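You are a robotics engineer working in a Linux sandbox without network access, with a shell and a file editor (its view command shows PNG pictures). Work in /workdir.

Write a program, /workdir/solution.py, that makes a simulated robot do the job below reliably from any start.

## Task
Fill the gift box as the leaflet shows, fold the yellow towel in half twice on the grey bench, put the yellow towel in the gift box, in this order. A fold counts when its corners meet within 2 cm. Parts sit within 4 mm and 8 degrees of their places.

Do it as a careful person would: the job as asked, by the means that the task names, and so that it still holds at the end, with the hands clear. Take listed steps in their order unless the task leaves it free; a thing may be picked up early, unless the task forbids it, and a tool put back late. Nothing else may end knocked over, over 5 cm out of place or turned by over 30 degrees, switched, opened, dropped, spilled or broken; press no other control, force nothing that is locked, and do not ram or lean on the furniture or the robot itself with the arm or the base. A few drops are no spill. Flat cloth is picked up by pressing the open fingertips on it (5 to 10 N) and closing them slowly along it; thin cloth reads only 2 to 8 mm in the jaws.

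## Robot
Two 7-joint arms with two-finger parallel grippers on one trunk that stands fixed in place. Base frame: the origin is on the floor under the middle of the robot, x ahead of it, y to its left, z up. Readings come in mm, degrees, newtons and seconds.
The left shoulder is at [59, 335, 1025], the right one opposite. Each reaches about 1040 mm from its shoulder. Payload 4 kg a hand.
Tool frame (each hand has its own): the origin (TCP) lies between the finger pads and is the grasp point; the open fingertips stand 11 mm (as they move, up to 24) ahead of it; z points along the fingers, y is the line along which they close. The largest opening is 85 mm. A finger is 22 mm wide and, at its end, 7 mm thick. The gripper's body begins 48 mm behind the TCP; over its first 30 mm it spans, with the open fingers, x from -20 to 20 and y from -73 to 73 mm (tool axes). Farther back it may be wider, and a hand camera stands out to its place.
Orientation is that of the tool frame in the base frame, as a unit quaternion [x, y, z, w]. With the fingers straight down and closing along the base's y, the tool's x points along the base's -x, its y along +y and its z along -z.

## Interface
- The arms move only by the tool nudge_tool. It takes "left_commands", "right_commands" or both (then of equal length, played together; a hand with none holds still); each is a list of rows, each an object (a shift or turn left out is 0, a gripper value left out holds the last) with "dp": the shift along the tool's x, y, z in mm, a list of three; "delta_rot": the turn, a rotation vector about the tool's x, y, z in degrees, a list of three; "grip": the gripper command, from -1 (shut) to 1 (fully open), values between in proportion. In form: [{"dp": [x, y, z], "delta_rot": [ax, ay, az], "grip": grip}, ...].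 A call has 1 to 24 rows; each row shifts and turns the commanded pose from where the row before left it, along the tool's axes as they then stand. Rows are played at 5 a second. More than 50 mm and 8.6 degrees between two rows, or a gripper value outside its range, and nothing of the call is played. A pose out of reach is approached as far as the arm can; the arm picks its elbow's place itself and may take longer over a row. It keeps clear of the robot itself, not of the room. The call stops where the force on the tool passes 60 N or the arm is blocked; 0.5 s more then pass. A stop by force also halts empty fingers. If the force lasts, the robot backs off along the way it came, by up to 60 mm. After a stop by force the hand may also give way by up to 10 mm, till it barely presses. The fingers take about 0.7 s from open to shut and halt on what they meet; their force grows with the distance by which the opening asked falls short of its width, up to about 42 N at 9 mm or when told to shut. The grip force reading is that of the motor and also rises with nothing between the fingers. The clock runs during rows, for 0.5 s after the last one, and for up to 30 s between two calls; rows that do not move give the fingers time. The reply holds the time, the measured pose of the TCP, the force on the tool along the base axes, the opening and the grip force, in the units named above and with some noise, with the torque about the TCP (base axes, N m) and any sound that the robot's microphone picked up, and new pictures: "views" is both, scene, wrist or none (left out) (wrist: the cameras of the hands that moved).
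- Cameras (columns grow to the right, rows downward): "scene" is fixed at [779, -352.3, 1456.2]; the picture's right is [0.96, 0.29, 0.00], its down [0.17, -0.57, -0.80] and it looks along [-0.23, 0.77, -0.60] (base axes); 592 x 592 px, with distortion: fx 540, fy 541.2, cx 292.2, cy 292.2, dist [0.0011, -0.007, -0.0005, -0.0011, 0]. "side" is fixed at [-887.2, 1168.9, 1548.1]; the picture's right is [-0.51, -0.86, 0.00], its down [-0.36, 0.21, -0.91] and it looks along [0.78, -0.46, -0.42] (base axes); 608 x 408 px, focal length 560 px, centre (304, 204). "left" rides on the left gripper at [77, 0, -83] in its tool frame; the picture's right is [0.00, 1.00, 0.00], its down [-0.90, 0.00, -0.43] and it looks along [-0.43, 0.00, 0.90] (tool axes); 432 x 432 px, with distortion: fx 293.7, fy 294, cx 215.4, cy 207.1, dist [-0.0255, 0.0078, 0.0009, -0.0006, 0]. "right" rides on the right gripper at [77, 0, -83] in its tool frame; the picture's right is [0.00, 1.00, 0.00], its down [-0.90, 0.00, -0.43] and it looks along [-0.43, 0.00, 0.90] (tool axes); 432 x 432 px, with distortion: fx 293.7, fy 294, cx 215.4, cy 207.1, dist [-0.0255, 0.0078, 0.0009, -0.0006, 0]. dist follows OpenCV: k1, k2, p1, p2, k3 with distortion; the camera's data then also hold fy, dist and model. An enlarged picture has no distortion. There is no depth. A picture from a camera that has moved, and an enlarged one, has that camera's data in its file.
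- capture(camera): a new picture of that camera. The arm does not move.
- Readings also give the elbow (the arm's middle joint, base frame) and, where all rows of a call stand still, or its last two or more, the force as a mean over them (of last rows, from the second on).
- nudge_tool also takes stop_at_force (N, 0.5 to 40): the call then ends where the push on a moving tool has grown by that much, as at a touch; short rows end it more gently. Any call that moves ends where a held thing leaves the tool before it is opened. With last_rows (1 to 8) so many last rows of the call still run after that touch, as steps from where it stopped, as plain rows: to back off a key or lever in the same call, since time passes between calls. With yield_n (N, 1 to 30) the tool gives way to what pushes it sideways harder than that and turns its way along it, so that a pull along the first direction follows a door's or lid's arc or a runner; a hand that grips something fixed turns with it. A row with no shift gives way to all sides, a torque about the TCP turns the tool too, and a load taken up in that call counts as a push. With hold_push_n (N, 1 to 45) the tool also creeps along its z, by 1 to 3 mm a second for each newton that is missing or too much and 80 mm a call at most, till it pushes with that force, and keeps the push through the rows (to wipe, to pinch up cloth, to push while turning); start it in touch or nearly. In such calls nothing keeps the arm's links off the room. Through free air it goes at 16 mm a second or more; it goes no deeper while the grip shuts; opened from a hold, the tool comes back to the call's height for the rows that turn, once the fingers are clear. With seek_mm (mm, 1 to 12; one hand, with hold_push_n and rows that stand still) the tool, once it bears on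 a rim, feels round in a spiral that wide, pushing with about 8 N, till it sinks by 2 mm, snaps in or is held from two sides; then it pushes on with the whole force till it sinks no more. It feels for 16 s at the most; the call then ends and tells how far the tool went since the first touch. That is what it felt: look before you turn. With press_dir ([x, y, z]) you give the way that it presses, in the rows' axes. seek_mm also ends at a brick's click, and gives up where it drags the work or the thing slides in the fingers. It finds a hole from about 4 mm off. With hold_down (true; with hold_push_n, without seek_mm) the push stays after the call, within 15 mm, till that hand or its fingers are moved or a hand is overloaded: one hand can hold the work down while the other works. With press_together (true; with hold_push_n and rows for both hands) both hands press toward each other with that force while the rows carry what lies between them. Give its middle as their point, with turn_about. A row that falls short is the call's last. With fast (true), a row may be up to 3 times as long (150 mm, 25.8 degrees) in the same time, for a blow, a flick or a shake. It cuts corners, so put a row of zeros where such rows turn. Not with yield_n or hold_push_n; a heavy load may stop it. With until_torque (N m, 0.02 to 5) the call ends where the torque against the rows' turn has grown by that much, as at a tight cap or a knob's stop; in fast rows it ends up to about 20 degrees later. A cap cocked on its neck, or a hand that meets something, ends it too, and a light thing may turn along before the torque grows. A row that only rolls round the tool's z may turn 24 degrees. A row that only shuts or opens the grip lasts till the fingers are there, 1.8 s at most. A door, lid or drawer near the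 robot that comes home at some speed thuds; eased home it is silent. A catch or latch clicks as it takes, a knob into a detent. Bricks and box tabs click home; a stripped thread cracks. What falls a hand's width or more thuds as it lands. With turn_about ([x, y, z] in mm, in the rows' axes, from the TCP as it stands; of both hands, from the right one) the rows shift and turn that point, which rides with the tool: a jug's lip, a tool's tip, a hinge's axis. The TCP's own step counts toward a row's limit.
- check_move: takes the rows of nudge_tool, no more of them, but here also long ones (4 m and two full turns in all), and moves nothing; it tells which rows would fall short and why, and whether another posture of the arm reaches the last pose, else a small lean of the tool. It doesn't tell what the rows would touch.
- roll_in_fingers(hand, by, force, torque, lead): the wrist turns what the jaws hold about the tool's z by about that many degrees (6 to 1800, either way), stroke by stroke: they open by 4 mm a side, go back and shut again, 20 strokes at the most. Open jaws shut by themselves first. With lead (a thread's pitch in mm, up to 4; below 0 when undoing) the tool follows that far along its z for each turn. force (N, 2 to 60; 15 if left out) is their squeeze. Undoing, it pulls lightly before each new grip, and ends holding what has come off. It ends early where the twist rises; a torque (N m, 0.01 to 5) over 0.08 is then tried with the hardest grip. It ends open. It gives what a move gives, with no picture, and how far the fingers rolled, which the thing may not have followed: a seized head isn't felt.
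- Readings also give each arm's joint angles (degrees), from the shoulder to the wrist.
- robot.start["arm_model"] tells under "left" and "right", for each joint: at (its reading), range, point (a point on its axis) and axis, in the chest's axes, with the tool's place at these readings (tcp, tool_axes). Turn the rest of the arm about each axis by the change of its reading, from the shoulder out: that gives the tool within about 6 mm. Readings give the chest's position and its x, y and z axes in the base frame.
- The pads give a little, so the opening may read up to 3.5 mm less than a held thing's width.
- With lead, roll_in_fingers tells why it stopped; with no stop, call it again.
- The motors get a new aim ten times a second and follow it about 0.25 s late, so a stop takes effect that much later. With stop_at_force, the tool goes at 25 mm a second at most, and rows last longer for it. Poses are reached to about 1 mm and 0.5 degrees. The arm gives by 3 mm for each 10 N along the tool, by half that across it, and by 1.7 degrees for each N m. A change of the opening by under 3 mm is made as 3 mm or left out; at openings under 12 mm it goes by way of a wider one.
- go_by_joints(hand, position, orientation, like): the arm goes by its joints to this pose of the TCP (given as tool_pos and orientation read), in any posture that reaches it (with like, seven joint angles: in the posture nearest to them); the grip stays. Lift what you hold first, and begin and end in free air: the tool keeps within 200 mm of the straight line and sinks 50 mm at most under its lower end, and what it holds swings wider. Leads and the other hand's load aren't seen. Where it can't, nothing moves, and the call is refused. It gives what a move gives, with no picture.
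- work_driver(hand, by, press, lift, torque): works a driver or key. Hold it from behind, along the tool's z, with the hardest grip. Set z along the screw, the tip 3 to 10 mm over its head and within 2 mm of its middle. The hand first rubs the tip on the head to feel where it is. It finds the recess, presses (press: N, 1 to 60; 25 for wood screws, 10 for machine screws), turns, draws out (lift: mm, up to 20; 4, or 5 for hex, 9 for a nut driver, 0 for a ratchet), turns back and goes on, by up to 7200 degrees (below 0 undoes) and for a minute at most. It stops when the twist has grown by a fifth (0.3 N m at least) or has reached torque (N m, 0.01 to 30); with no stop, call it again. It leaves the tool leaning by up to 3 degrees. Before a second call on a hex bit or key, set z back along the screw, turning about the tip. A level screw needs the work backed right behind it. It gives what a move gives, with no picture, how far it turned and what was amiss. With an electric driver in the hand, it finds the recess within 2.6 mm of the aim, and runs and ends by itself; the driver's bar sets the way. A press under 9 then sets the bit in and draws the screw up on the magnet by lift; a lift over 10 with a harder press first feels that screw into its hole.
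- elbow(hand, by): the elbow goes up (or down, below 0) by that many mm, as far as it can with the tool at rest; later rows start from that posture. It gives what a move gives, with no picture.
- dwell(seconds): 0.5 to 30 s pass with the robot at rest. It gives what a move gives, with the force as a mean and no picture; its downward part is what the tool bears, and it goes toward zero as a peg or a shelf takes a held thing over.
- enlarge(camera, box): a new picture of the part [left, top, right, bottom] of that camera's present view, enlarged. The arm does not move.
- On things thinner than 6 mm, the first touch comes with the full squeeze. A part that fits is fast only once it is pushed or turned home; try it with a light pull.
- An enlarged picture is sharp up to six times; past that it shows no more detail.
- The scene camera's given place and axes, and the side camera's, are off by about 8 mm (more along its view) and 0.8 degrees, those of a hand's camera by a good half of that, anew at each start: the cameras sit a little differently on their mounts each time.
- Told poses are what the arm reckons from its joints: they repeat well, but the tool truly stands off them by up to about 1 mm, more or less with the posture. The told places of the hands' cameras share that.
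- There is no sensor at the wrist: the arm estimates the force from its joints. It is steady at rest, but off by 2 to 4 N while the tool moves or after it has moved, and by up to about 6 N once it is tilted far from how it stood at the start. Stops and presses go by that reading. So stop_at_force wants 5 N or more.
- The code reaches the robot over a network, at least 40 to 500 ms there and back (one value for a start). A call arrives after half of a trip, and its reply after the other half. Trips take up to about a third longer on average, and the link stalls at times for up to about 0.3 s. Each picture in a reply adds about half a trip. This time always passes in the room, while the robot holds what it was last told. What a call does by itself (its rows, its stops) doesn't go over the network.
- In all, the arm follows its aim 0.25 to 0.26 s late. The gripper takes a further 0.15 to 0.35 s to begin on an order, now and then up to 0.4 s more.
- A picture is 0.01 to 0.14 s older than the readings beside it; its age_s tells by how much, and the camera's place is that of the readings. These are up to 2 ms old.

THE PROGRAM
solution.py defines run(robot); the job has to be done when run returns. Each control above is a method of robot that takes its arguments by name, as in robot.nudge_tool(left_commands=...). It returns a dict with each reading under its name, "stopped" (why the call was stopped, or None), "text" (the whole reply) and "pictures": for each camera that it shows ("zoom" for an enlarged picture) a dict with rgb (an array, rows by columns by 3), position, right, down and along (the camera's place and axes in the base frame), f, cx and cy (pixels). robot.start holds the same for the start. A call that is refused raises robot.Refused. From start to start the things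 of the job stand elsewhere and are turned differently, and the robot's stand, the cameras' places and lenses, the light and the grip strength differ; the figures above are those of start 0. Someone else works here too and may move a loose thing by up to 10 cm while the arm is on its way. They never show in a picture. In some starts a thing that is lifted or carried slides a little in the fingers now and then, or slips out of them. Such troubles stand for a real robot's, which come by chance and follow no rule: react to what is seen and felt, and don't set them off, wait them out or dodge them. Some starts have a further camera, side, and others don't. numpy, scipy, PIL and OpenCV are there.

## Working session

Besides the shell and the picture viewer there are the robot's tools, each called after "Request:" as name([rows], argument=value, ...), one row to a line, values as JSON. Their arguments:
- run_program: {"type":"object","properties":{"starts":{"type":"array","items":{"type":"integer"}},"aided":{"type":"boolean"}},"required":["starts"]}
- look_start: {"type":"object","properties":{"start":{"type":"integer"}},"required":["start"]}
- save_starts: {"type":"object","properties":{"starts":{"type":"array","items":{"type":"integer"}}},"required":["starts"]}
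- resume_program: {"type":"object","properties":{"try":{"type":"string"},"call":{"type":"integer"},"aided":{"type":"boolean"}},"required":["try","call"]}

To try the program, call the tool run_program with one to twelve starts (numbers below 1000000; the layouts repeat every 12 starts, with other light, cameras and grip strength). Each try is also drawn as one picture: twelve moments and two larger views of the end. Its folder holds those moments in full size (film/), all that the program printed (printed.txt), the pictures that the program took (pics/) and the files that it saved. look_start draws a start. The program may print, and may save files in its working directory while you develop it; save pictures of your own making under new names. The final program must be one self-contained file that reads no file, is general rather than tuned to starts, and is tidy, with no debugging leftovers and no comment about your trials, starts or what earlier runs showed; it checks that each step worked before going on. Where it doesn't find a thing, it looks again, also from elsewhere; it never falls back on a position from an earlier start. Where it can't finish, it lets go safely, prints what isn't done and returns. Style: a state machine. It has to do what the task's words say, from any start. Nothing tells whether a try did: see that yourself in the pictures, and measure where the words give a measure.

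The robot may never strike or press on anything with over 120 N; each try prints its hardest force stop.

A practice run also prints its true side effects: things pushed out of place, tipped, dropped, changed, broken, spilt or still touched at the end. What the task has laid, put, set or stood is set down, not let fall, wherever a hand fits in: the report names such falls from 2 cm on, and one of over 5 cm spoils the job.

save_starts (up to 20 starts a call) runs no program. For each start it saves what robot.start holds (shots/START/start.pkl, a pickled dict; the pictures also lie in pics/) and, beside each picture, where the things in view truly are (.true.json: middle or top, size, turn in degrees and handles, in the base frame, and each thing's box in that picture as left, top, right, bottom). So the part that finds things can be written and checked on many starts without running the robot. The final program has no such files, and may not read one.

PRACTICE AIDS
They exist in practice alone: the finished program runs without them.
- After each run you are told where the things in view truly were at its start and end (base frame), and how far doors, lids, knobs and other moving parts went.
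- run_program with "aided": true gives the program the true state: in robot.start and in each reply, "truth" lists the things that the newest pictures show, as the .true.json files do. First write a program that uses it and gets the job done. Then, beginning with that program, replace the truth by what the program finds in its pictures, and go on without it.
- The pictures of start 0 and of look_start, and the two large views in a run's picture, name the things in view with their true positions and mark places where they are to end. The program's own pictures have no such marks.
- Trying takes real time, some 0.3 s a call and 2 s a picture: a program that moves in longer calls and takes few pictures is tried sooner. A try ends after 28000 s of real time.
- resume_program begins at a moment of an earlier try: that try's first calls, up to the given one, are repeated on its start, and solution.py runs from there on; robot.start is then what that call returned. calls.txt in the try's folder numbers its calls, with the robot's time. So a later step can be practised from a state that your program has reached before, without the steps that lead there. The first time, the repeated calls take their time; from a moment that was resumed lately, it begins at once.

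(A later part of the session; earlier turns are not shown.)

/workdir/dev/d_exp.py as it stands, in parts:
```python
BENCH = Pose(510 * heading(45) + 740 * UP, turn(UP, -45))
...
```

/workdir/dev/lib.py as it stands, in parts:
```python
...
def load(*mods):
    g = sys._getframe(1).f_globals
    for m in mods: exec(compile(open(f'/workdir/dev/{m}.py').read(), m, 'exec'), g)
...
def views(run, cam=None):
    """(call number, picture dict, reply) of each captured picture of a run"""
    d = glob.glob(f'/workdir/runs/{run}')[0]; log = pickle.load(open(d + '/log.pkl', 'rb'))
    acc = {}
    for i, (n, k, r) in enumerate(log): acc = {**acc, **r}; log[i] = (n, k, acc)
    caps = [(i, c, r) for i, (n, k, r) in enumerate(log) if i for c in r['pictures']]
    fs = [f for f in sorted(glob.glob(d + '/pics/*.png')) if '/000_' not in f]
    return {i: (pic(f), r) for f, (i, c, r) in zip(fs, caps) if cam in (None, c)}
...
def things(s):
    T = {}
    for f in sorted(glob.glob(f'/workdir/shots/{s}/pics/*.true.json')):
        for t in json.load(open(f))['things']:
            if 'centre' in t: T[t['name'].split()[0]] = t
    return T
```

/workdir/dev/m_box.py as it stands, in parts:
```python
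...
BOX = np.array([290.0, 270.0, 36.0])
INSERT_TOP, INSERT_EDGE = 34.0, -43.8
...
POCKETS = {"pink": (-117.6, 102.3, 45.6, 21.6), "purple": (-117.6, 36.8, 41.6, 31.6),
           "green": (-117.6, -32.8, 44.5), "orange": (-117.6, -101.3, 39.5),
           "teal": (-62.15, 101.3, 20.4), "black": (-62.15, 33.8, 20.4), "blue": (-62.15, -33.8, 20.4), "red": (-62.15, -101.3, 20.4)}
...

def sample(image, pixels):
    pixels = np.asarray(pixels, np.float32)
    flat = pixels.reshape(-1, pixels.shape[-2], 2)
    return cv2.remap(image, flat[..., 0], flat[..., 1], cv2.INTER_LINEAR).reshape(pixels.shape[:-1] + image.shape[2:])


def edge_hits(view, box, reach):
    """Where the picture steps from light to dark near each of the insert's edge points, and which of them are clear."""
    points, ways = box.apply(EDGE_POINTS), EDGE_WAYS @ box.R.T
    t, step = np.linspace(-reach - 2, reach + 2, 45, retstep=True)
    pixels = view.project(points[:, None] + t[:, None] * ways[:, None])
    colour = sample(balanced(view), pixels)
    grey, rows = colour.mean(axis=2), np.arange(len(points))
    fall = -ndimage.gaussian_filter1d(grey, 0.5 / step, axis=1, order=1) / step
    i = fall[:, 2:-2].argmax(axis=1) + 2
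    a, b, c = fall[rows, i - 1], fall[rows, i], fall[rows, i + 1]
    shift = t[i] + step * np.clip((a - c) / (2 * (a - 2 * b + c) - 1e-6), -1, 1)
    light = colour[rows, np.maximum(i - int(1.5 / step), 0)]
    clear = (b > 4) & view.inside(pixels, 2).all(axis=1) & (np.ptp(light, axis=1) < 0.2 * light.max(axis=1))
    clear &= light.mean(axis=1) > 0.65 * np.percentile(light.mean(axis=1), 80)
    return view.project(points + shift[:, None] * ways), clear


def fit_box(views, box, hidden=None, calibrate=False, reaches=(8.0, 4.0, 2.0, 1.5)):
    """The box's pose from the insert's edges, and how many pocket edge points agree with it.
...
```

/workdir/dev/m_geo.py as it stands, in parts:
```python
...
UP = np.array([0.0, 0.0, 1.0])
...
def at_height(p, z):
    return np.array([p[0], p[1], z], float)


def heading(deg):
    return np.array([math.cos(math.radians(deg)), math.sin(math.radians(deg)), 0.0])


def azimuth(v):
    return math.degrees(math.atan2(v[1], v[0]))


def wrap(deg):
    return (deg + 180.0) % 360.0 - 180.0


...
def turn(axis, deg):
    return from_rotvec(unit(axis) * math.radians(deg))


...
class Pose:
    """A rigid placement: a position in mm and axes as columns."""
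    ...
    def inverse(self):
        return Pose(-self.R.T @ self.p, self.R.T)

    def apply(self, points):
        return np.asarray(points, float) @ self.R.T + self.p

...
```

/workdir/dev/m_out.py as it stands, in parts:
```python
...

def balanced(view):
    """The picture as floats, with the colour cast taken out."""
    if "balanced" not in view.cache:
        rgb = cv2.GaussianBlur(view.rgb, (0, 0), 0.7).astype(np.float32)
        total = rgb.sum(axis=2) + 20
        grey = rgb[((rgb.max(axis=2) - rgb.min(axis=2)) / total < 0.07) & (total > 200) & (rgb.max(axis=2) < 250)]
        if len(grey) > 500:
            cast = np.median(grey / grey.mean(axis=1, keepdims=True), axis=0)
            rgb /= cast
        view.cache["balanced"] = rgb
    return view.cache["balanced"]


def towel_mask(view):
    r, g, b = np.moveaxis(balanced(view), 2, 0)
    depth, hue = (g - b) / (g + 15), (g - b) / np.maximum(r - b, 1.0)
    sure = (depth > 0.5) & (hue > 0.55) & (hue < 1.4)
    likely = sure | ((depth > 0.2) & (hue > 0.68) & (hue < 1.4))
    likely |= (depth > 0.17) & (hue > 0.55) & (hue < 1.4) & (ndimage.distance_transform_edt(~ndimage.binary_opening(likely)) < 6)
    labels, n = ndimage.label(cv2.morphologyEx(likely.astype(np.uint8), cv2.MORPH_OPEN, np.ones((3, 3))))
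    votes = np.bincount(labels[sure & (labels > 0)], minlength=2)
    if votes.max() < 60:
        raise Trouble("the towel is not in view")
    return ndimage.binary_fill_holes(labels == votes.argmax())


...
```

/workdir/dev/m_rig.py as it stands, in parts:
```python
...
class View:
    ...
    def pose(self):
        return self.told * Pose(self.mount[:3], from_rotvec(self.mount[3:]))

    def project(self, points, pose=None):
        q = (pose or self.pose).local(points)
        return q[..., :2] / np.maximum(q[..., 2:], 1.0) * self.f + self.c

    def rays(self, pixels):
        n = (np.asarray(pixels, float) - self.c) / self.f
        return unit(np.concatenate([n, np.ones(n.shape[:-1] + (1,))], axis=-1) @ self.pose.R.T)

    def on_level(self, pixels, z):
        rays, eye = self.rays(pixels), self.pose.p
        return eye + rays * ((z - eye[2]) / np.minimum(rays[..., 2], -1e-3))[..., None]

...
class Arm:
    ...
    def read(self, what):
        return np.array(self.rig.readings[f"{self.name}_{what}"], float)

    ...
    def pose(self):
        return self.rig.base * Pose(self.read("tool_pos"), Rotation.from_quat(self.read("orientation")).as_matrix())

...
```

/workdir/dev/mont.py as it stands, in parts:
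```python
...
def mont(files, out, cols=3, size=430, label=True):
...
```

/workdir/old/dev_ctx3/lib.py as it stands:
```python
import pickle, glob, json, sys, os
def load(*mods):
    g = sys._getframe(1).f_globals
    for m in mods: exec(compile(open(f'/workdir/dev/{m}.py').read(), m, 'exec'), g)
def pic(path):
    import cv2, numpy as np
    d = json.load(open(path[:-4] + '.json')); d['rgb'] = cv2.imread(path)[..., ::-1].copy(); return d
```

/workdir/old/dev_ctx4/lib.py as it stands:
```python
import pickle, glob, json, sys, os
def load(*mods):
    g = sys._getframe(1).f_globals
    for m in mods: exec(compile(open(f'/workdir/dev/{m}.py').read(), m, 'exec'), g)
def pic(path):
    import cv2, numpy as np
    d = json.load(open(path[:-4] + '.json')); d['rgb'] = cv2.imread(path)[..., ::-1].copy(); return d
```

Request:
run_program(starts=[0,2,4,6,8,9], aided=true)

```text
start 0: the program ran to its end; ended at 40 s after 46 calls; force stops 0; side effects: none; picture: runs/030_start0/film.png
truly, at the start (base frame, mm): gift box middle [738.0, 257.0, 758.0], turned 33.0 degrees; orange souvenir cup middle [350.0, 728.0, 780.0], turned -128.0 degrees; green sticker roll middle [271.0, 662.0, 772.0], turned -164.0 degrees; purple pin box middle [140.0, 599.0, 755.0], turned -57.0 degrees; pink bead box middle [412.0, 661.0, 770.0], turned -128.0 degrees; red face paint stick middle [474.0, 711.0, 749.0], turned 45.0 degrees; blue face paint stick middle [225.0, 592.0, 784.0], turned 169.0 degrees; black face paint stick middle [307.0, 552.0, 775.0], turned -155.0 degrees; teal face paint stick middle [289.0, 747.0, 784.0], turned -62.0 degrees; yellow towel middle [533.0, 498.0, 769.0], its own corners [[469.0, 410.0, 744.0], [542.0, 488.0, 742.0],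 [575.0, 604.0, 756.0], [504.0, 439.0, 800.0]], 16% lying open; grey bench top [912.0, 361.0, 740.0], turned -45.0 degrees; gift box top [779.0, 284.0, 744.0], turned 33.0 degrees; keepsake board middle [308.0, 689.0, 751.0], turned -45.0 degrees
truly, at the end (base frame, mm): gift box middle [738.0, 257.0, 758.0], turned 33.0 degrees; orange souvenir cup middle [350.0, 728.0, 780.0], turned -128.0 degrees; green sticker roll middle [271.0, 662.0, 772.0], turned -164.0 degrees; purple pin box middle [140.0, 599.0, 755.0], turned -57.0 degrees; pink bead box middle [412.0, 661.0, 770.0], turned -128.0 degrees; red face paint stick middle [474.0, 711.0, 749.0], turned 45.0 degrees; blue face paint stick middle [225.0, 592.0, 784.0], turned 169.0 degrees; black face paint stick middle [307.0, 552.0, 775.0], turned -155.0 degrees; teal face paint stick middle [289.0, 747.0, 784.0], turned -62.0 degrees; yellow towel middle [533.0, 498.0, 769.0], its own corners [[469.0, 410.0, 744.0], [542.0, 488.0, 742.0], [575.0, 604.0, 756.0], [504.0, 439.0, 800.0]], 16% lying open; grey bench top [912.0, 361.0, 740.0], turned -45.0 degrees; gift box top [779.0, 284.0, 744.0], turned 33.0 degrees; keepsake board middle [308.0, 689.0, 751.0], turned -45.0 degrees

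start 2: the program ran to its end; ended at 46 s after 46 calls; force stops 0; side effects: none; picture: runs/030_start2/film.png
truly, at the start (base frame, mm): gift box middle [726.0, 254.0, 758.0], turned 129.0 degrees; orange souvenir cup middle [340.0, 811.0, 780.0], turned -152.0 degrees; green sticker roll middle [185.0, 694.0, 772.0], turned 125.0 degrees; purple pin box middle [248.0, 555.0, 769.0], turned 113.0 degrees; pink bead box middle [271.0, 752.0, 779.0], turned -45.0 degrees; red face paint stick middle [354.0, 644.0, 749.0], turned 43.0 degrees; blue face paint stick middle [132.0, 625.0, 775.0], turned -73.0 degrees; black face paint stick middle [427.0, 757.0, 775.0], turned -8.0 degrees; teal face paint stick middle [285.0, 607.0, 775.0], turned 165.0 degrees; yellow towel middle [484.0, 528.0, 771.0], its own corners [[417.0, 439.0, 744.0], [492.0, 521.0, 742.0], [531.0, 625.0, 753.0], [457.0, 489.0, 812.0]], 17% lying open; grey bench top [877.0, 396.0, 740.0], turned -45.0 degrees; gift box top [695.0, 292.0, 744.0], turned 129.0 degrees
truly, at the end (base frame, mm): gift box middle [726.0, 254.0, 758.0], turned 129.0 degrees; orange souvenir cup middle [340.0, 811.0, 780.0], turned -152.0 degrees; green sticker roll middle [185.0, 694.0, 772.0], turned 125.0 degrees; purple pin box middle [248.0, 555.0, 769.0], turned 113.0 degrees; pink bead box middle [271.0, 752.0, 779.0], turned -45.0 degrees; red face paint stick middle [354.0, 644.0, 749.0], turned 43.0 degrees; blue face paint stick middle [132.0, 625.0, 775.0], turned -73.0 degrees; black face paint stick middle [427.0, 757.0, 775.0], turned -8.0 degrees; teal face paint stick middle [285.0, 607.0, 775.0], turned 165.0 degrees; yellow towel middle [484.0, 528.0, 771.0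], its own corners [[417.0, 439.0, 744.0], [492.0, 521.0, 742.0], [531.0, 625.0, 753.0], [457.0, 489.0, 812.0]], 17% lying open; grey bench top [877.0, 396.0, 740.0], turned -45.0 degrees; gift box top [695.0, 292.0, 744.0], turned 129.0 degrees; keepsake board middle [272.0, 704.0, 751.0], turned -45.0 degrees

start 4: the program ran to its end; ended at 43 s after 46 calls; force stops 0; side effects: none; picture: runs/030_start4/film.png
truly, at the start (base frame, mm): gift box middle [690.0, 309.0, 758.0], turned 63.0 degrees; orange souvenir cup middle [318.0, 799.0, 780.0], turned -45.0 degrees; green sticker roll middle [223.0, 704.0, 772.0], turned -45.0 degrees; purple pin box middle [136.0, 590.0, 760.0], turned 75.0 degrees; pink bead box middle [247.0, 764.0, 779.0], turned -54.0 degrees; red face paint stick middle [335.0, 738.0, 784.0], turned 172.0 degrees; blue face paint stick middle [193.0, 564.0, 775.0], turned -151.0 degrees; black face paint stick middle [321.0, 867.0, 775.0], turned 73.0 degrees; teal face paint stick middle [276.0, 564.0, 749.0], turned -138.0 degrees; yellow towel middle [493.0, 473.0, 771.0], its own corners [[428.0, 383.0, 743.0], [502.0, 464.0, 743.0], [536.0, 571.0, 750.0], [463.0, 427.0, 811.0]], 17% lying open; grey bench top [877.0, 396.0, 740.0], turned -45.0 degrees; gift box top [712.0, 352.0, 744.0], turned 63.0 degrees; keepsake board middle [272.0, 704.0, 751.0], turned -45.0 degrees
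truly, at the end (base frame, mm): gift box middle [690.0, 309.0, 758.0], turned 63.0 degrees; orange souvenir cup middle [318.0, 799.0, 780.0], turned -45.0 degrees; green sticker roll middle [223.0, 704.0, 772.0], turned -45.0 degrees; purple pin box middle [136.0, 590.0, 760.0], turned 75.0 degrees; pink bead box middle [247.0, 764.0, 779.0], turned -54.0 degrees; red face paint stick middle [335.0, 738.0, 784.0], turned 172.0 degrees; blue face paint stick middle [193.0, 564.0, 775.0], turned -151.0 degrees; black face paint stick middle [321.0, 867.0, 775.0], turned 73.0 degrees; teal face paint stick middle [276.0, 564.0, 749.0], turned -138.0 degrees; yellow towel middle [493.0, 473.0, 771.0], its own corners [[428.0, 383.0, 743.0], [502.0, 464.0, 743.0], [536.0, 571.0, 750.0], [463.0, 427.0, 811.0]], 17% lying open; grey bench top [877.0, 396.0, 740.0], turned -45.0 degrees; gift box top [712.0, 352.0, 744.0], turned 63.0 degrees; keepsake board middle [272.0, 704.0, 751.0], turned -45.0 degrees

start 6: the program ran to its end; ended at 61 s after 46 calls; force stops 0; side effects: none; picture: runs/030_start6/film.png
truly, at the start (base frame, mm): gift box middle [789.0, 216.0, 758.0], turned -25.0 degrees; orange souvenir cup middle [339.0, 776.0, 780.0], turned -46.0 degrees; green sticker roll middle [250.0, 517.0, 769.0], turned -98.0 degrees; purple pin box middle [160.0, 648.0, 769.0], turned 123.0 degrees; pink bead box middle [252.0, 732.0, 770.0], turned -144.0 degrees; red face paint stick middle [354.0, 596.0, 775.0], turned -43.0 degrees; blue face paint stick middle [387.0, 803.0, 775.0], turned 23.0 degrees; black face paint stick middle [206.0, 610.0, 784.0], turned 1.0 degrees; teal face paint stick middle [270.0, 652.0, 784.0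], turned 172.0 degrees; yellow towel middle [574.0, 469.0, 771.0], its own corners [[502.0, 385.0, 743.0], [583.0, 461.0, 742.0], [628.0, 563.0, 753.0], [544.0, 427.0, 815.0]], 17% lying open; grey bench top [912.0, 361.0, 740.0], turned -45.0 degrees; gift box top [833.0, 195.0, 744.0], turned -25.0 degrees; keepsake board middle [308.0, 668.0, 751.0], turned -45.0 degrees
truly, at the end (base frame, mm): gift box middle [789.0, 216.0, 758.0], turned -25.0 degrees; orange souvenir cup middle [339.0, 776.0, 780.0], turned -46.0 degrees; green sticker roll middle [250.0, 517.0, 769.0], turned -98.0 degrees; purple pin box middle [160.0, 648.0, 769.0], turned 123.0 degrees; pink bead box middle [252.0, 732.0, 770.0], turned -144.0 degrees; red face paint stick middle [354.0, 596.0, 775.0], turned -43.0 degrees; blue face paint stick middle [387.0, 803.0, 775.0], turned 23.0 degrees; black face paint stick middle [206.0, 610.0, 784.0], turned 1.0 degrees; teal face paint stick middle [270.0, 652.0, 784.0], turned 172.0 degrees; yellow towel middle [574.0, 469.0, 771.0], its own corners [[502.0, 385.0, 743.0], [583.0, 461.0, 742.0], [628.0, 563.0, 753.0], [544.0, 427.0, 815.0]], 17% lying open; grey bench top [912.0, 361.0, 740.0], turned -45.0 degrees; gift box top [833.0, 195.0, 744.0], turned -25.0 degrees; keepsake board middle [308.0, 668.0, 751.0], turned -45.0 degrees

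start 8: the program ran to its end; ended at 47 s after 46 calls; force stops 0; side effects: none; picture: runs/030_start8/film.png
truly, at the start (base frame, mm): gift box middle [751.0, 259.0, 758.0], turned -46.0 degrees; orange souvenir cup middle [234.0, 788.0, 780.0], turned 53.0 degrees; green sticker roll middle [223.0, 612.0, 767.0], turned -132.0 degrees; purple pin box middle [62.0, 738.0, 755.0], turned 28.0 degrees; pink bead box middle [412.0, 775.0, 750.0], turned -128.0 degrees; red face paint stick middle [292.0, 803.0, 784.0], turned -46.0 degrees; blue face paint stick middle [151.0, 659.0, 784.0], turned -165.0 degrees; black face paint stick middle [273.0, 844.0, 784.0], turned 166.0 degrees; teal face paint stick middle [165.0, 761.0, 784.0], turned 3.0 degrees; yellow towel middle [505.0, 584.0, 770.0], its own corners [[443.0, 493.0, 743.0], [511.0, 575.0, 742.0], [542.0, 687.0, 759.0], [481.0, 528.0, 803.0]], 17% lying open; grey bench top [841.0, 431.0, 740.0], turned -45.0 degrees; gift box top [785.0, 223.0, 744.0], turned -46.0 degrees; keepsake board middle [232.0, 744.0, 751.0], turned -45.0 degrees
truly, at the end (base frame, mm): gift box middle [751.0, 259.0, 758.0], turned -46.0 degrees; orange souvenir cup middle [234.0, 788.0, 780.0], turned 53.0 degrees; green sticker roll middle [223.0, 612.0, 767.0], turned -132.0 degrees; purple pin box middle [62.0, 738.0, 755.0], turned 28.0 degrees; pink bead box middle [412.0, 775.0, 750.0], turned -128.0 degrees; red face paint stick middle [292.0, 803.0, 784.0], turned -46.0 degrees; blue face paint stick middle [151.0, 659.0, 784.0], turned -165.0 degrees; black face paint stick middle [273.0, 844.0, 784.0], turned 166.0 degrees; teal face paint stick middle [165.0, 761.0, 784.0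], turned 3.0 degrees; yellow towel middle [505.0, 584.0, 770.0], its own corners [[443.0, 493.0, 743.0], [511.0, 575.0, 742.0], [542.0, 687.0, 759.0], [481.0, 528.0, 803.0]], 17% lying open; grey bench top [841.0, 431.0, 740.0], turned -45.0 degrees; gift box top [785.0, 223.0, 744.0], turned -46.0 degrees; keepsake board middle [232.0, 744.0, 751.0], turned -45.0 degrees

start 9: the program ran to its end; ended at 61 s after 46 calls; force stops 0; side effects: none; picture: runs/030_start9/film.png
truly, at the start (base frame, mm): gift box middle [772.0, 237.0, 758.0], turned 106.0 degrees; orange souvenir cup middle [342.0, 820.0, 760.0], turned 36.0 degrees; green sticker roll middle [325.0, 662.0, 772.0], turned -30.0 degrees; purple pin box middle [260.0, 511.0, 760.0], turned 68.0 degrees; pink bead box middle [186.0, 641.0, 750.0], turned 77.0 degrees; red face paint stick middle [322.0, 498.0, 775.0], turned -33.0 degrees; blue face paint stick middle [445.0, 617.0, 775.0], turned -22.0 degrees; black face paint stick middle [476.0, 648.0, 775.0], turned 98.0 degrees; teal face paint stick middle [441.0, 729.0, 784.0], turned 140.0 degrees; yellow towel middle [574.0, 446.0, 762.0], its own corners [[506.0, 364.0, 743.0], [589.0, 430.0, 743.0], [626.0, 549.0, 743.0], [438.0, 376.0, 743.0]], 28% lying open; grey bench top [948.0, 325.0, 740.0], turned -45.0 degrees; gift box top [758.0, 284.0, 744.0], turned 106.0 degrees; keepsake board middle [359.0, 660.0, 751.0], turned -45.0 degrees; leaflet middle [823.0, 632.0, 873.0], turned -43.0 degrees
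truly, at the end (base frame, mm): gift box middle [772.0, 237.0, 758.0], turned 106.0 degrees; orange souvenir cup middle [342.0, 820.0, 760.0], turned 36.0 degrees; green sticker roll middle [325.0, 662.0, 772.0], turned -30.0 degrees; purple pin box middle [260.0, 511.0, 760.0], turned 68.0 degrees; pink bead box middle [186.0, 641.0, 750.0], turned 77.0 degrees; red face paint stick middle [322.0, 498.0, 775.0], turned -33.0 degrees; blue face paint stick middle [445.0, 617.0, 775.0], turned -22.0 degrees; black face paint stick middle [476.0, 648.0, 775.0], turned 98.0 degrees; teal face paint stick middle [441.0, 729.0, 784.0], turned 140.0 degrees; yellow towel middle [574.0, 446.0, 762.0], its own corners [[506.0, 364.0, 743.0], [589.0, 430.0, 743.0], [626.0, 549.0, 743.0], [438.0, 376.0, 743.0]], 28% lying open; grey bench top [948.0, 325.0, 740.0], turned -45.0 degrees; gift box top [758.0, 284.0, 744.0], turned 106.0 degrees; keepsake board middle [359.0, 660.0, 751.0], turned -45.0 degrees
```

```bash
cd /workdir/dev
python3 - <<'E'
s=open('m_out.py').read()
a=s.index('def balanced'); b=s.index('def towel_mask')
s=s[:a]+s[b:]
open('m_out.py','w').write(s)
s=open('m_box.py').read()
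a=s.index('def sample'); b=s.index('def edge_hits')
s=s[:a]+s[b:]
open('m_box.py','w').write(s)
E
cat > m_col.py <<'E'


# ---------------------------------------------------------------- colours

GREY = 150.0
# Hue, its leeway, and the least chroma (as a share of the bench's brightness) and saturation of each colour.
COLOURS = {"green": (126, 30, 0.15, 0.2), "orange": (21, 9.5, 0.2, 0.58), "pink": (334, 17, 0.2, 0.17), "purple": (268, 22, 0.1, 0.15),
           "blue": (224, 14, 0.14, 0.25), "red": (2, 12, 0.22, 0.33), "teal": (174, 26, 0.15, 0.25),
           "wood": (36, 6.5, 0.15, 0.24), "navy": (224, 16, 0.07, 0.3)}


def cached(function):
    def lookup(view, *key):
        if (function, *key) not in view.cache:
            view.cache[(function, *key)] = function(view, *key)
        return view.cache[(function, *key)]
    return lookup


def ramp(excess, width):
    return np.clip(0.5 + excess / width, 0, 1).astype(np.float32)


def sample(image, pixels):
    """The image's values at these places; zero outside it."""
    pixels = np.asarray(pixels, np.float32)
    flat = pixels.reshape(-1, pixels.shape[-2], 2)
    return cv2.remap(image, flat, None, cv2.INTER_LINEAR).reshape(pixels.shape[:-1] + image.shape[2:])


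@cached
def balanced(view):
    """The picture as floats, with the colour cast taken out and the bench's grey at a fixed brightness."""
    rgb = cv2.GaussianBlur(view.rgb, (0, 0), 0.7).astype(np.float32)
    if view.whole:
        grid = np.stack(np.meshgrid(*(np.arange(8, n - 8, 6) for n in view.size)), axis=-1)
        there = sample(balanced(view.whole), view.whole.project(view.pose.p + 1e4 * view.rays(grid)))
        return rgb * (there.mean(axis=(0, 1)) / sample(rgb, grid).mean(axis=(0, 1))).astype(np.float32)
    total = rgb.sum(axis=2) + 20
    grey = rgb[(np.ptp(rgb, axis=2) / total < 0.07) & (total > 200) & (rgb.max(axis=2) < 250)]
    if len(grey) < 500:
        return rgb
    return rgb / np.median(grey / grey.mean(axis=1, keepdims=True), axis=0) * np.float32(GREY / np.percentile(grey.mean(axis=1), 65))


@cached
def shades(view):
    """Hue, saturation and brightness."""
    return cv2.split(cv2.cvtColor(balanced(view).astype(np.float32) / GREY, cv2.COLOR_RGB2HSV))


@cached
def tint(view, name):
    """From 0 to 1: how surely each pixel has the named colour."""
    hue, saturation, value = shades(view)
    if name == "black":
        return np.minimum(ramp(0.44 - value, 0.12), ramp(0.12 - saturation * value, 0.05))
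    if name == "white":
        return np.minimum(ramp(value - 1.12, 0.15), ramp(0.16 - saturation, 0.08))
    middle, leeway, chroma, least = COLOURS[name]
    return np.minimum.reduce([ramp(leeway - np.abs(wrap(hue - middle)), 4), ramp(saturation * value - chroma, 0.05), ramp(saturation - least, 0.08)])


def flat_matches(view, image, z, template, count=1, step=4.0):
    """The poses at which a flat pattern, template(x, y), best matches the image laid on the level z; best first."""
    reach = view.on_level(view.c, z)[:2] + np.array([[-560.0], [560.0]])
    x, y = np.meshgrid(*(np.arange(low, high, step) for low, high in reach.T))
    plan = sample(image, view.project(np.stack([x, y, np.full_like(x, z)], axis=-1)))
    u, v = np.meshgrid(*[np.arange(-220.0, 221.0, step)] * 2)
    found = []
    for yaw in range(0, 360, 4):
        c, s, _ = heading(yaw)
        score = cv2.matchTemplate(plan, template(c * u + s * v, c * v - s * u).astype(np.float32), cv2.TM_CCORR)
        _, best, _, corner = cv2.minMaxLoc(score)
        found.append((best * step ** 2, Pose([*(reach[0] + 220 + step * np.array(corner)), 0.0], turn(UP, yaw))))
    scores = np.array([score for score, _ in found])
    peaks = [match for match, top in zip(found, ndimage.maximum_filter1d(scores, 9, mode="wrap")) if match[0] == top]
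    return sorted(peaks, key=lambda match: -match[0])[:count]
E
cat >> m_box.py <<'E'


def box_pattern(x, y):
    """What the box looks like from above, in the channels navy and light."""
    within = (np.abs(x) < BOX[0] / 2) & (np.abs(y) < BOX[1] / 2)
    around = (np.abs(x) < BOX[0] / 2 + 12) & (np.abs(y) < BOX[1] / 2 + 12) & ~within
    insert, pockets = within & (x < INSERT_EDGE), np.zeros(x.shape, bool)
    for px, py, *size in POCKETS.values():
        pockets |= (np.abs(x - px) < 0.45 * size[0]) & (np.abs(y - py) < 0.45 * size[-1])
    return np.dstack([0.5 * within - insert - 0.3 * around, insert - 3.0 * pockets - 0.5 * (around & (x < INSERT_EDGE))])


def find_box(view, hidden=None):
    """The box's pose from one picture with no earlier guess, or None."""
    image = np.dstack([2 * tint(view, "navy") - 1, np.clip((shades(view)[2] - 1.0) / 0.15, -1, 1)])
    fits = [fit_box([view], pose, hidden) for _, pose in flat_matches(view, image, INSERT_TOP, box_pattern, 3)]
    box, agreeing = max(fits, key=lambda fit: fit[1])
    return box if agreeing > 60 else None
E
cat >> lib.py <<'E'
def data30(s):
    """overview, calibration, survey views, zooms {name: [views]} of run 030"""
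    import numpy as np
    g = sys._getframe(1).f_globals; base = g['BENCH'].inverse(); m = np.zeros(6)
    V = views(f'030_start{s}'); names = [l.split()[3] for l in open(f'/workdir/runs/030_start{s}/log.txt') if 'ZOOM' in l]; full, zooms = [], {}
    for k in sorted(V):
        p, r = V[k]; T = base * g['Pose'](r['left_tool_pos'], g['Rotation'].from_quat(r['left_orientation']).as_matrix())
        if p['f'] < 300: full.append(g['View'](p, 'left', base, m, T))
        else: zooms.setdefault(names.pop(0), []).append(g['View'](p, 'left', base, m, T, full[-1]))
    return full[:2], full[2:7], full[7:], zooms
E
cat > t_d.py <<'E'
from lib import *
import time
load('m_geo','m_kin','m_rig','d_exp','m_col','m_out','m_box'); from mont import mont
base=BENCH.inverse(); M={}; ims=[]
for s in (0,2,4,6,8,9):
    O,C,S,Z=data30(s); t=things(s)['gift']; B0=Pose(at_height(base.apply(t['centre']),0),turn(UP,t['yaw']+45.))
    t0=time.time(); B=find_box(O[1]); t1=time.time(); e=lambda B:f"{(B.p-B0.p).round(1)} {azimuth(B0.R.T@B.R[:,0]):.2f}" if B else None
    B2,n=fit_box(C,B or B0,calibrate=True,reaches=(10,6,3,1.5)); m=C[0].mount; M[s]=m.copy()
    print(s,e(B),e(B2),n,m[:3].round(1),np.degrees(m[3:]).round(2),f'{t1-t0:.1f} {time.time()-t1:.1f}', [ (lambda r:((r[0].p-B2.p)[:2].round(1).tolist(),r[1]))(fit_box([v],B2,reaches=(2,1.5))) for v in C])
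    if s in(0,8): ims+=[v.rgb[...,::-1] for v in O+[C[0],C[1],S[0],S[2]]]
pickle.dump(M,open('mounts030.pkl','wb')); mont(ims,'/workdir/v/a.png',6,260)
E
python3 t_d.py
```

```text
0 [-1.5 -0.2  0. ] 0.09 [-1.2  2.  -0.4] 0.11 925 [-0.5  0.9  2.7] [ 0.22  0.07 -0.11] 1.4 0.6 [([-0.1, -0.1], 195), ([-0.2, -0.0], 156), ([0.3, 0.2], 208), ([-0.2, -0.1], 177), ([-0.1, 0.3], 185)]
2 [-1.8 -0.8  0. ] 0.47 [-0.1  0.7 -0.9] 0.02 1048 [-1.8 -3.  -7.1] [-0.26  0.18  0.57] 0.9 0.6 [([-0.1, 0.2], 230), ([0.1, -0.4], 220), ([0.0, 0.0], 230), ([0.2, -0.2], 204), ([-0.2, 0.1], 223)]
4 [-0.1  3.5  0. ] 0.05 [-1.2  0.2  0.2] 0.29 1022 [ -1.4   5.1 -10.8] [0.17 0.11 0.04] 0.9 0.6 [([-0.2, 0.3], 216), ([-0.5, -0.2], 226), ([0.0, -0.3], 230), ([0.2, 0.1], 216), ([0.1, 0.2], 230)]
6 [-0.9  9.2  0. ] -0.06 [-0.2 -0.2  0.3] -0.44 1025 [ 0.3  4.4 -0.8] [-0.62 -0.04  0.42] 1.1 0.7 [([0.2, 0.5], 224), ([-0.1, -0.3], 224), ([-0.1, -0.0], 230), ([0.0, -0.1], 153), ([0.1, 0.0], 229)]
8 [-2.1  0.9  0. ] 0.02 [-0.9 -2.5  0.2] -1.58 852 [ 4.6 -0.9  0.2] [-0.3  -0.73  1.46] 0.9 0.6 [([1.0, 1.9], 199), ([-0.3, -0.1], 229), ([-0.2, -0.3], 226), ([-0.0, 0.3], 188), ([0.2, -0.2], 228)]
9 [ 0.2 -0.6  0. ] -0.69 [-0.3 -1.   0.6] -0.29 950 [-1.1  2.8  1.4] [ 0.15  0.29 -0.4 ] 1.0 0.6 [([-0.1, 0.2], 228), ([0.1, -0.3], 206), ([-0.2, -0.0], 216), ([0.3, -0.6], 165), ([0.1, 0.2], 227)]
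```

```bash
cd /workdir/dev; grep VIEW ../runs/030_start8/log.txt | cut -c1-120 | sed -n 3,7p; ./cl 030_start8 4 16 | grep nudge; cat > t_d2.py <<'E'
from lib import *
load('m_geo','m_kin','m_rig','d_exp','m_col','m_out','m_box')
base=BENCH.inverse()
for s in (0,2,4,6,8,9):
  O,C,S,Z=data30(s); t=things(s)['gift']; B0=Pose(at_height(base.apply(t['centre']),0),turn(UP,t['yaw']+45.)); e=lambda B:f"{(B.p-B0.p).round(1)} {azimuth(B0.R.T@B.R[:,0]):.2f}"
  B=find_box(O[1])
  for sel in ((0,1,2,3,4),(1,2,3,4),(0,1,2,3)) if s in(8,0) else ((0,1,2,3,4),):
    m=C[0].mount; m[:]=0; B2,n=fit_box([C[i] for i in sel],B,calibrate=True,reaches=(12,10,6,3,1.5))
    print(s,sel,e(B2),n,m[:3].round(1),np.degrees(m[3:]).round(2), [ (lambda r:((r[0].p-B2.p)[:2].round(1).tolist()))(fit_box([v],B2,reaches=(4,2,1.5))) for v in C])
E
python3 t_d2.py
```

```text
[6 15.0] VIEW 134.6 [324.5, 86.7, 280.9] [30.5, 50.1, 2.7, 43.7, 32.5, 96.6, -120.0]
[8 17.4] VIEW 134.6 [147.3, 278.5, 284.5] [-28.3, 47.4, -18.2, 44.1, -7.6, 90.0, -72.7]
[10 21.5] VIEW 44.6 [193.5, 144.3, 302.6] [-24.8, 19.3, -34.4, 93.0, 17.7, 47.3, -14.3]
[12 25.0] VIEW -45.4 [327.0, 96.2, 284.5] [10.3, 50.0, -37.6, 44.0, 47.9, 98.8, 55.6]
[14 27.3] VIEW -45.4 [137.9, 276.1, 280.9] [-45.3, 61.5, -65.4, 41.4, 17.5, 93.9, 97.7]
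4 12.8 nudge L[278,162,415] ln20 w85.1 J[6,35,-17,43,26,92,-61]   [348, 204]
6 15.0 nudge L[324,86,283] ln36 w85.1 J[30,50,3,44,32,97,-120]   [348, 204]
8 17.4 nudge L[147,280,283] ln21 w85.1 J[-28,47,-18,44,-8,90,-73]   [348, 204]
10 21.5 nudge L[195,143,301] ln24 w85.1 J[-25,19,-34,93,18,47,-14]   [348, 204]
12 25.0 nudge L[327,96,285] ln21 w85.1 J[10,50,-38,44,48,99,56]   [348, 204]
14 27.3 nudge L[139,277,282] ln36 w85.1 J[-45,62,-65,41,18,94,98]   [348, 204]
16 30.0 nudge L[-242,157,303] ln18 w85.1 J[-81,17,-54,98,33,76,78]   [348, 204]
0 (0, 1, 2, 3, 4) [-1.2  2.  -0.4] 0.07 925 [-0.4  0.8  2.7] [ 0.22  0.05 -0.08] [[-0.1, -0.0], [-0.2, -0.0], [0.3, 0.2], [-0.2, -0.1], [-0.1, 0.3]]
0 (1, 2, 3, 4) [-1.1  2.  -0.3] 0.03 721 [-0.1  1.4  2.5] [ 0.29 -0.   -0.06] [[-0.1, -0.1], [-0.2, -0.1], [0.2, 0.2], [-0.1, -0.2], [-0.1, 0.3]]
0 (0, 1, 2, 3) [-1.1  1.8 -0.3] -0.01 733 [-0.4  1.   2.7] [0.22 0.03 0.01] [[-0.0, -0.1], [-0.2, 0.0], [0.2, 0.3], [-0.1, -0.0], [-0.1, 0.5]]
2 (0, 1, 2, 3, 4) [-0.1  0.7 -0.9] 0.02 1041 [-1.8 -3.  -7.1] [-0.25  0.18  0.57] [[-0.1, 0.2], [0.1, -0.4], [0.0, 0.1], [0.2, -0.2], [-0.2, 0.1]]
4 (0, 1, 2, 3, 4) [-1.2  0.2  0.2] 0.30 1023 [ -1.4   5.1 -10.8] [0.16 0.12 0.04] [[-0.2, 0.3], [-0.5, -0.2], [0.0, -0.3], [0.2, 0.1], [0.1, 0.2]]
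6 (0, 1, 2, 3, 4) [-0.2 -0.2  0.4] -0.44 1025 [ 0.3  4.4 -0.8] [-0.62 -0.04  0.41] [[0.2, 0.5], [-0.1, -0.3], [-0.1, -0.0], [0.0, -0.1], [0.1, 0.0]]
8 (0, 1, 2, 3, 4) [-0.9 -2.5  0.2] -1.57 851 [ 4.6 -0.9  0.2] [-0.29 -0.73  1.45] [[1.0, 1.8], [-0.3, -0.1], [-0.2, -0.3], [-0.0, 0.3], [0.2, -0.2]]
8 (1, 2, 3, 4) [-1.  -1.5  0.4] -0.93 819 [ 3.1 -0.   0.2] [-0.17 -0.4   0.87] [[1.4, 1.9], [-0.1, 0.1], [-0.1, -0.4], [0.0, 0.3], [0.1, -0.1]]
8 (0, 1, 2, 3) [-0.9 -2.  -0.6] -1.37 685 [ 4.  -1.3  0.8] [-0.27 -0.62  1.29] [[0.6, 2.2], [-0.3, -0.3], [0.1, -0.1], [0.0, 0.2], [0.8, -0.8]]
9 (0, 1, 2, 3, 4) [-0.3 -1.   0.6] -0.28 949 [-1.   2.7  1.4] [ 0.14  0.28 -0.42] [[-0.1, 0.2], [0.1, -0.3], [-0.2, -0.0], [0.3, -0.6], [0.1, 0.2]]
```

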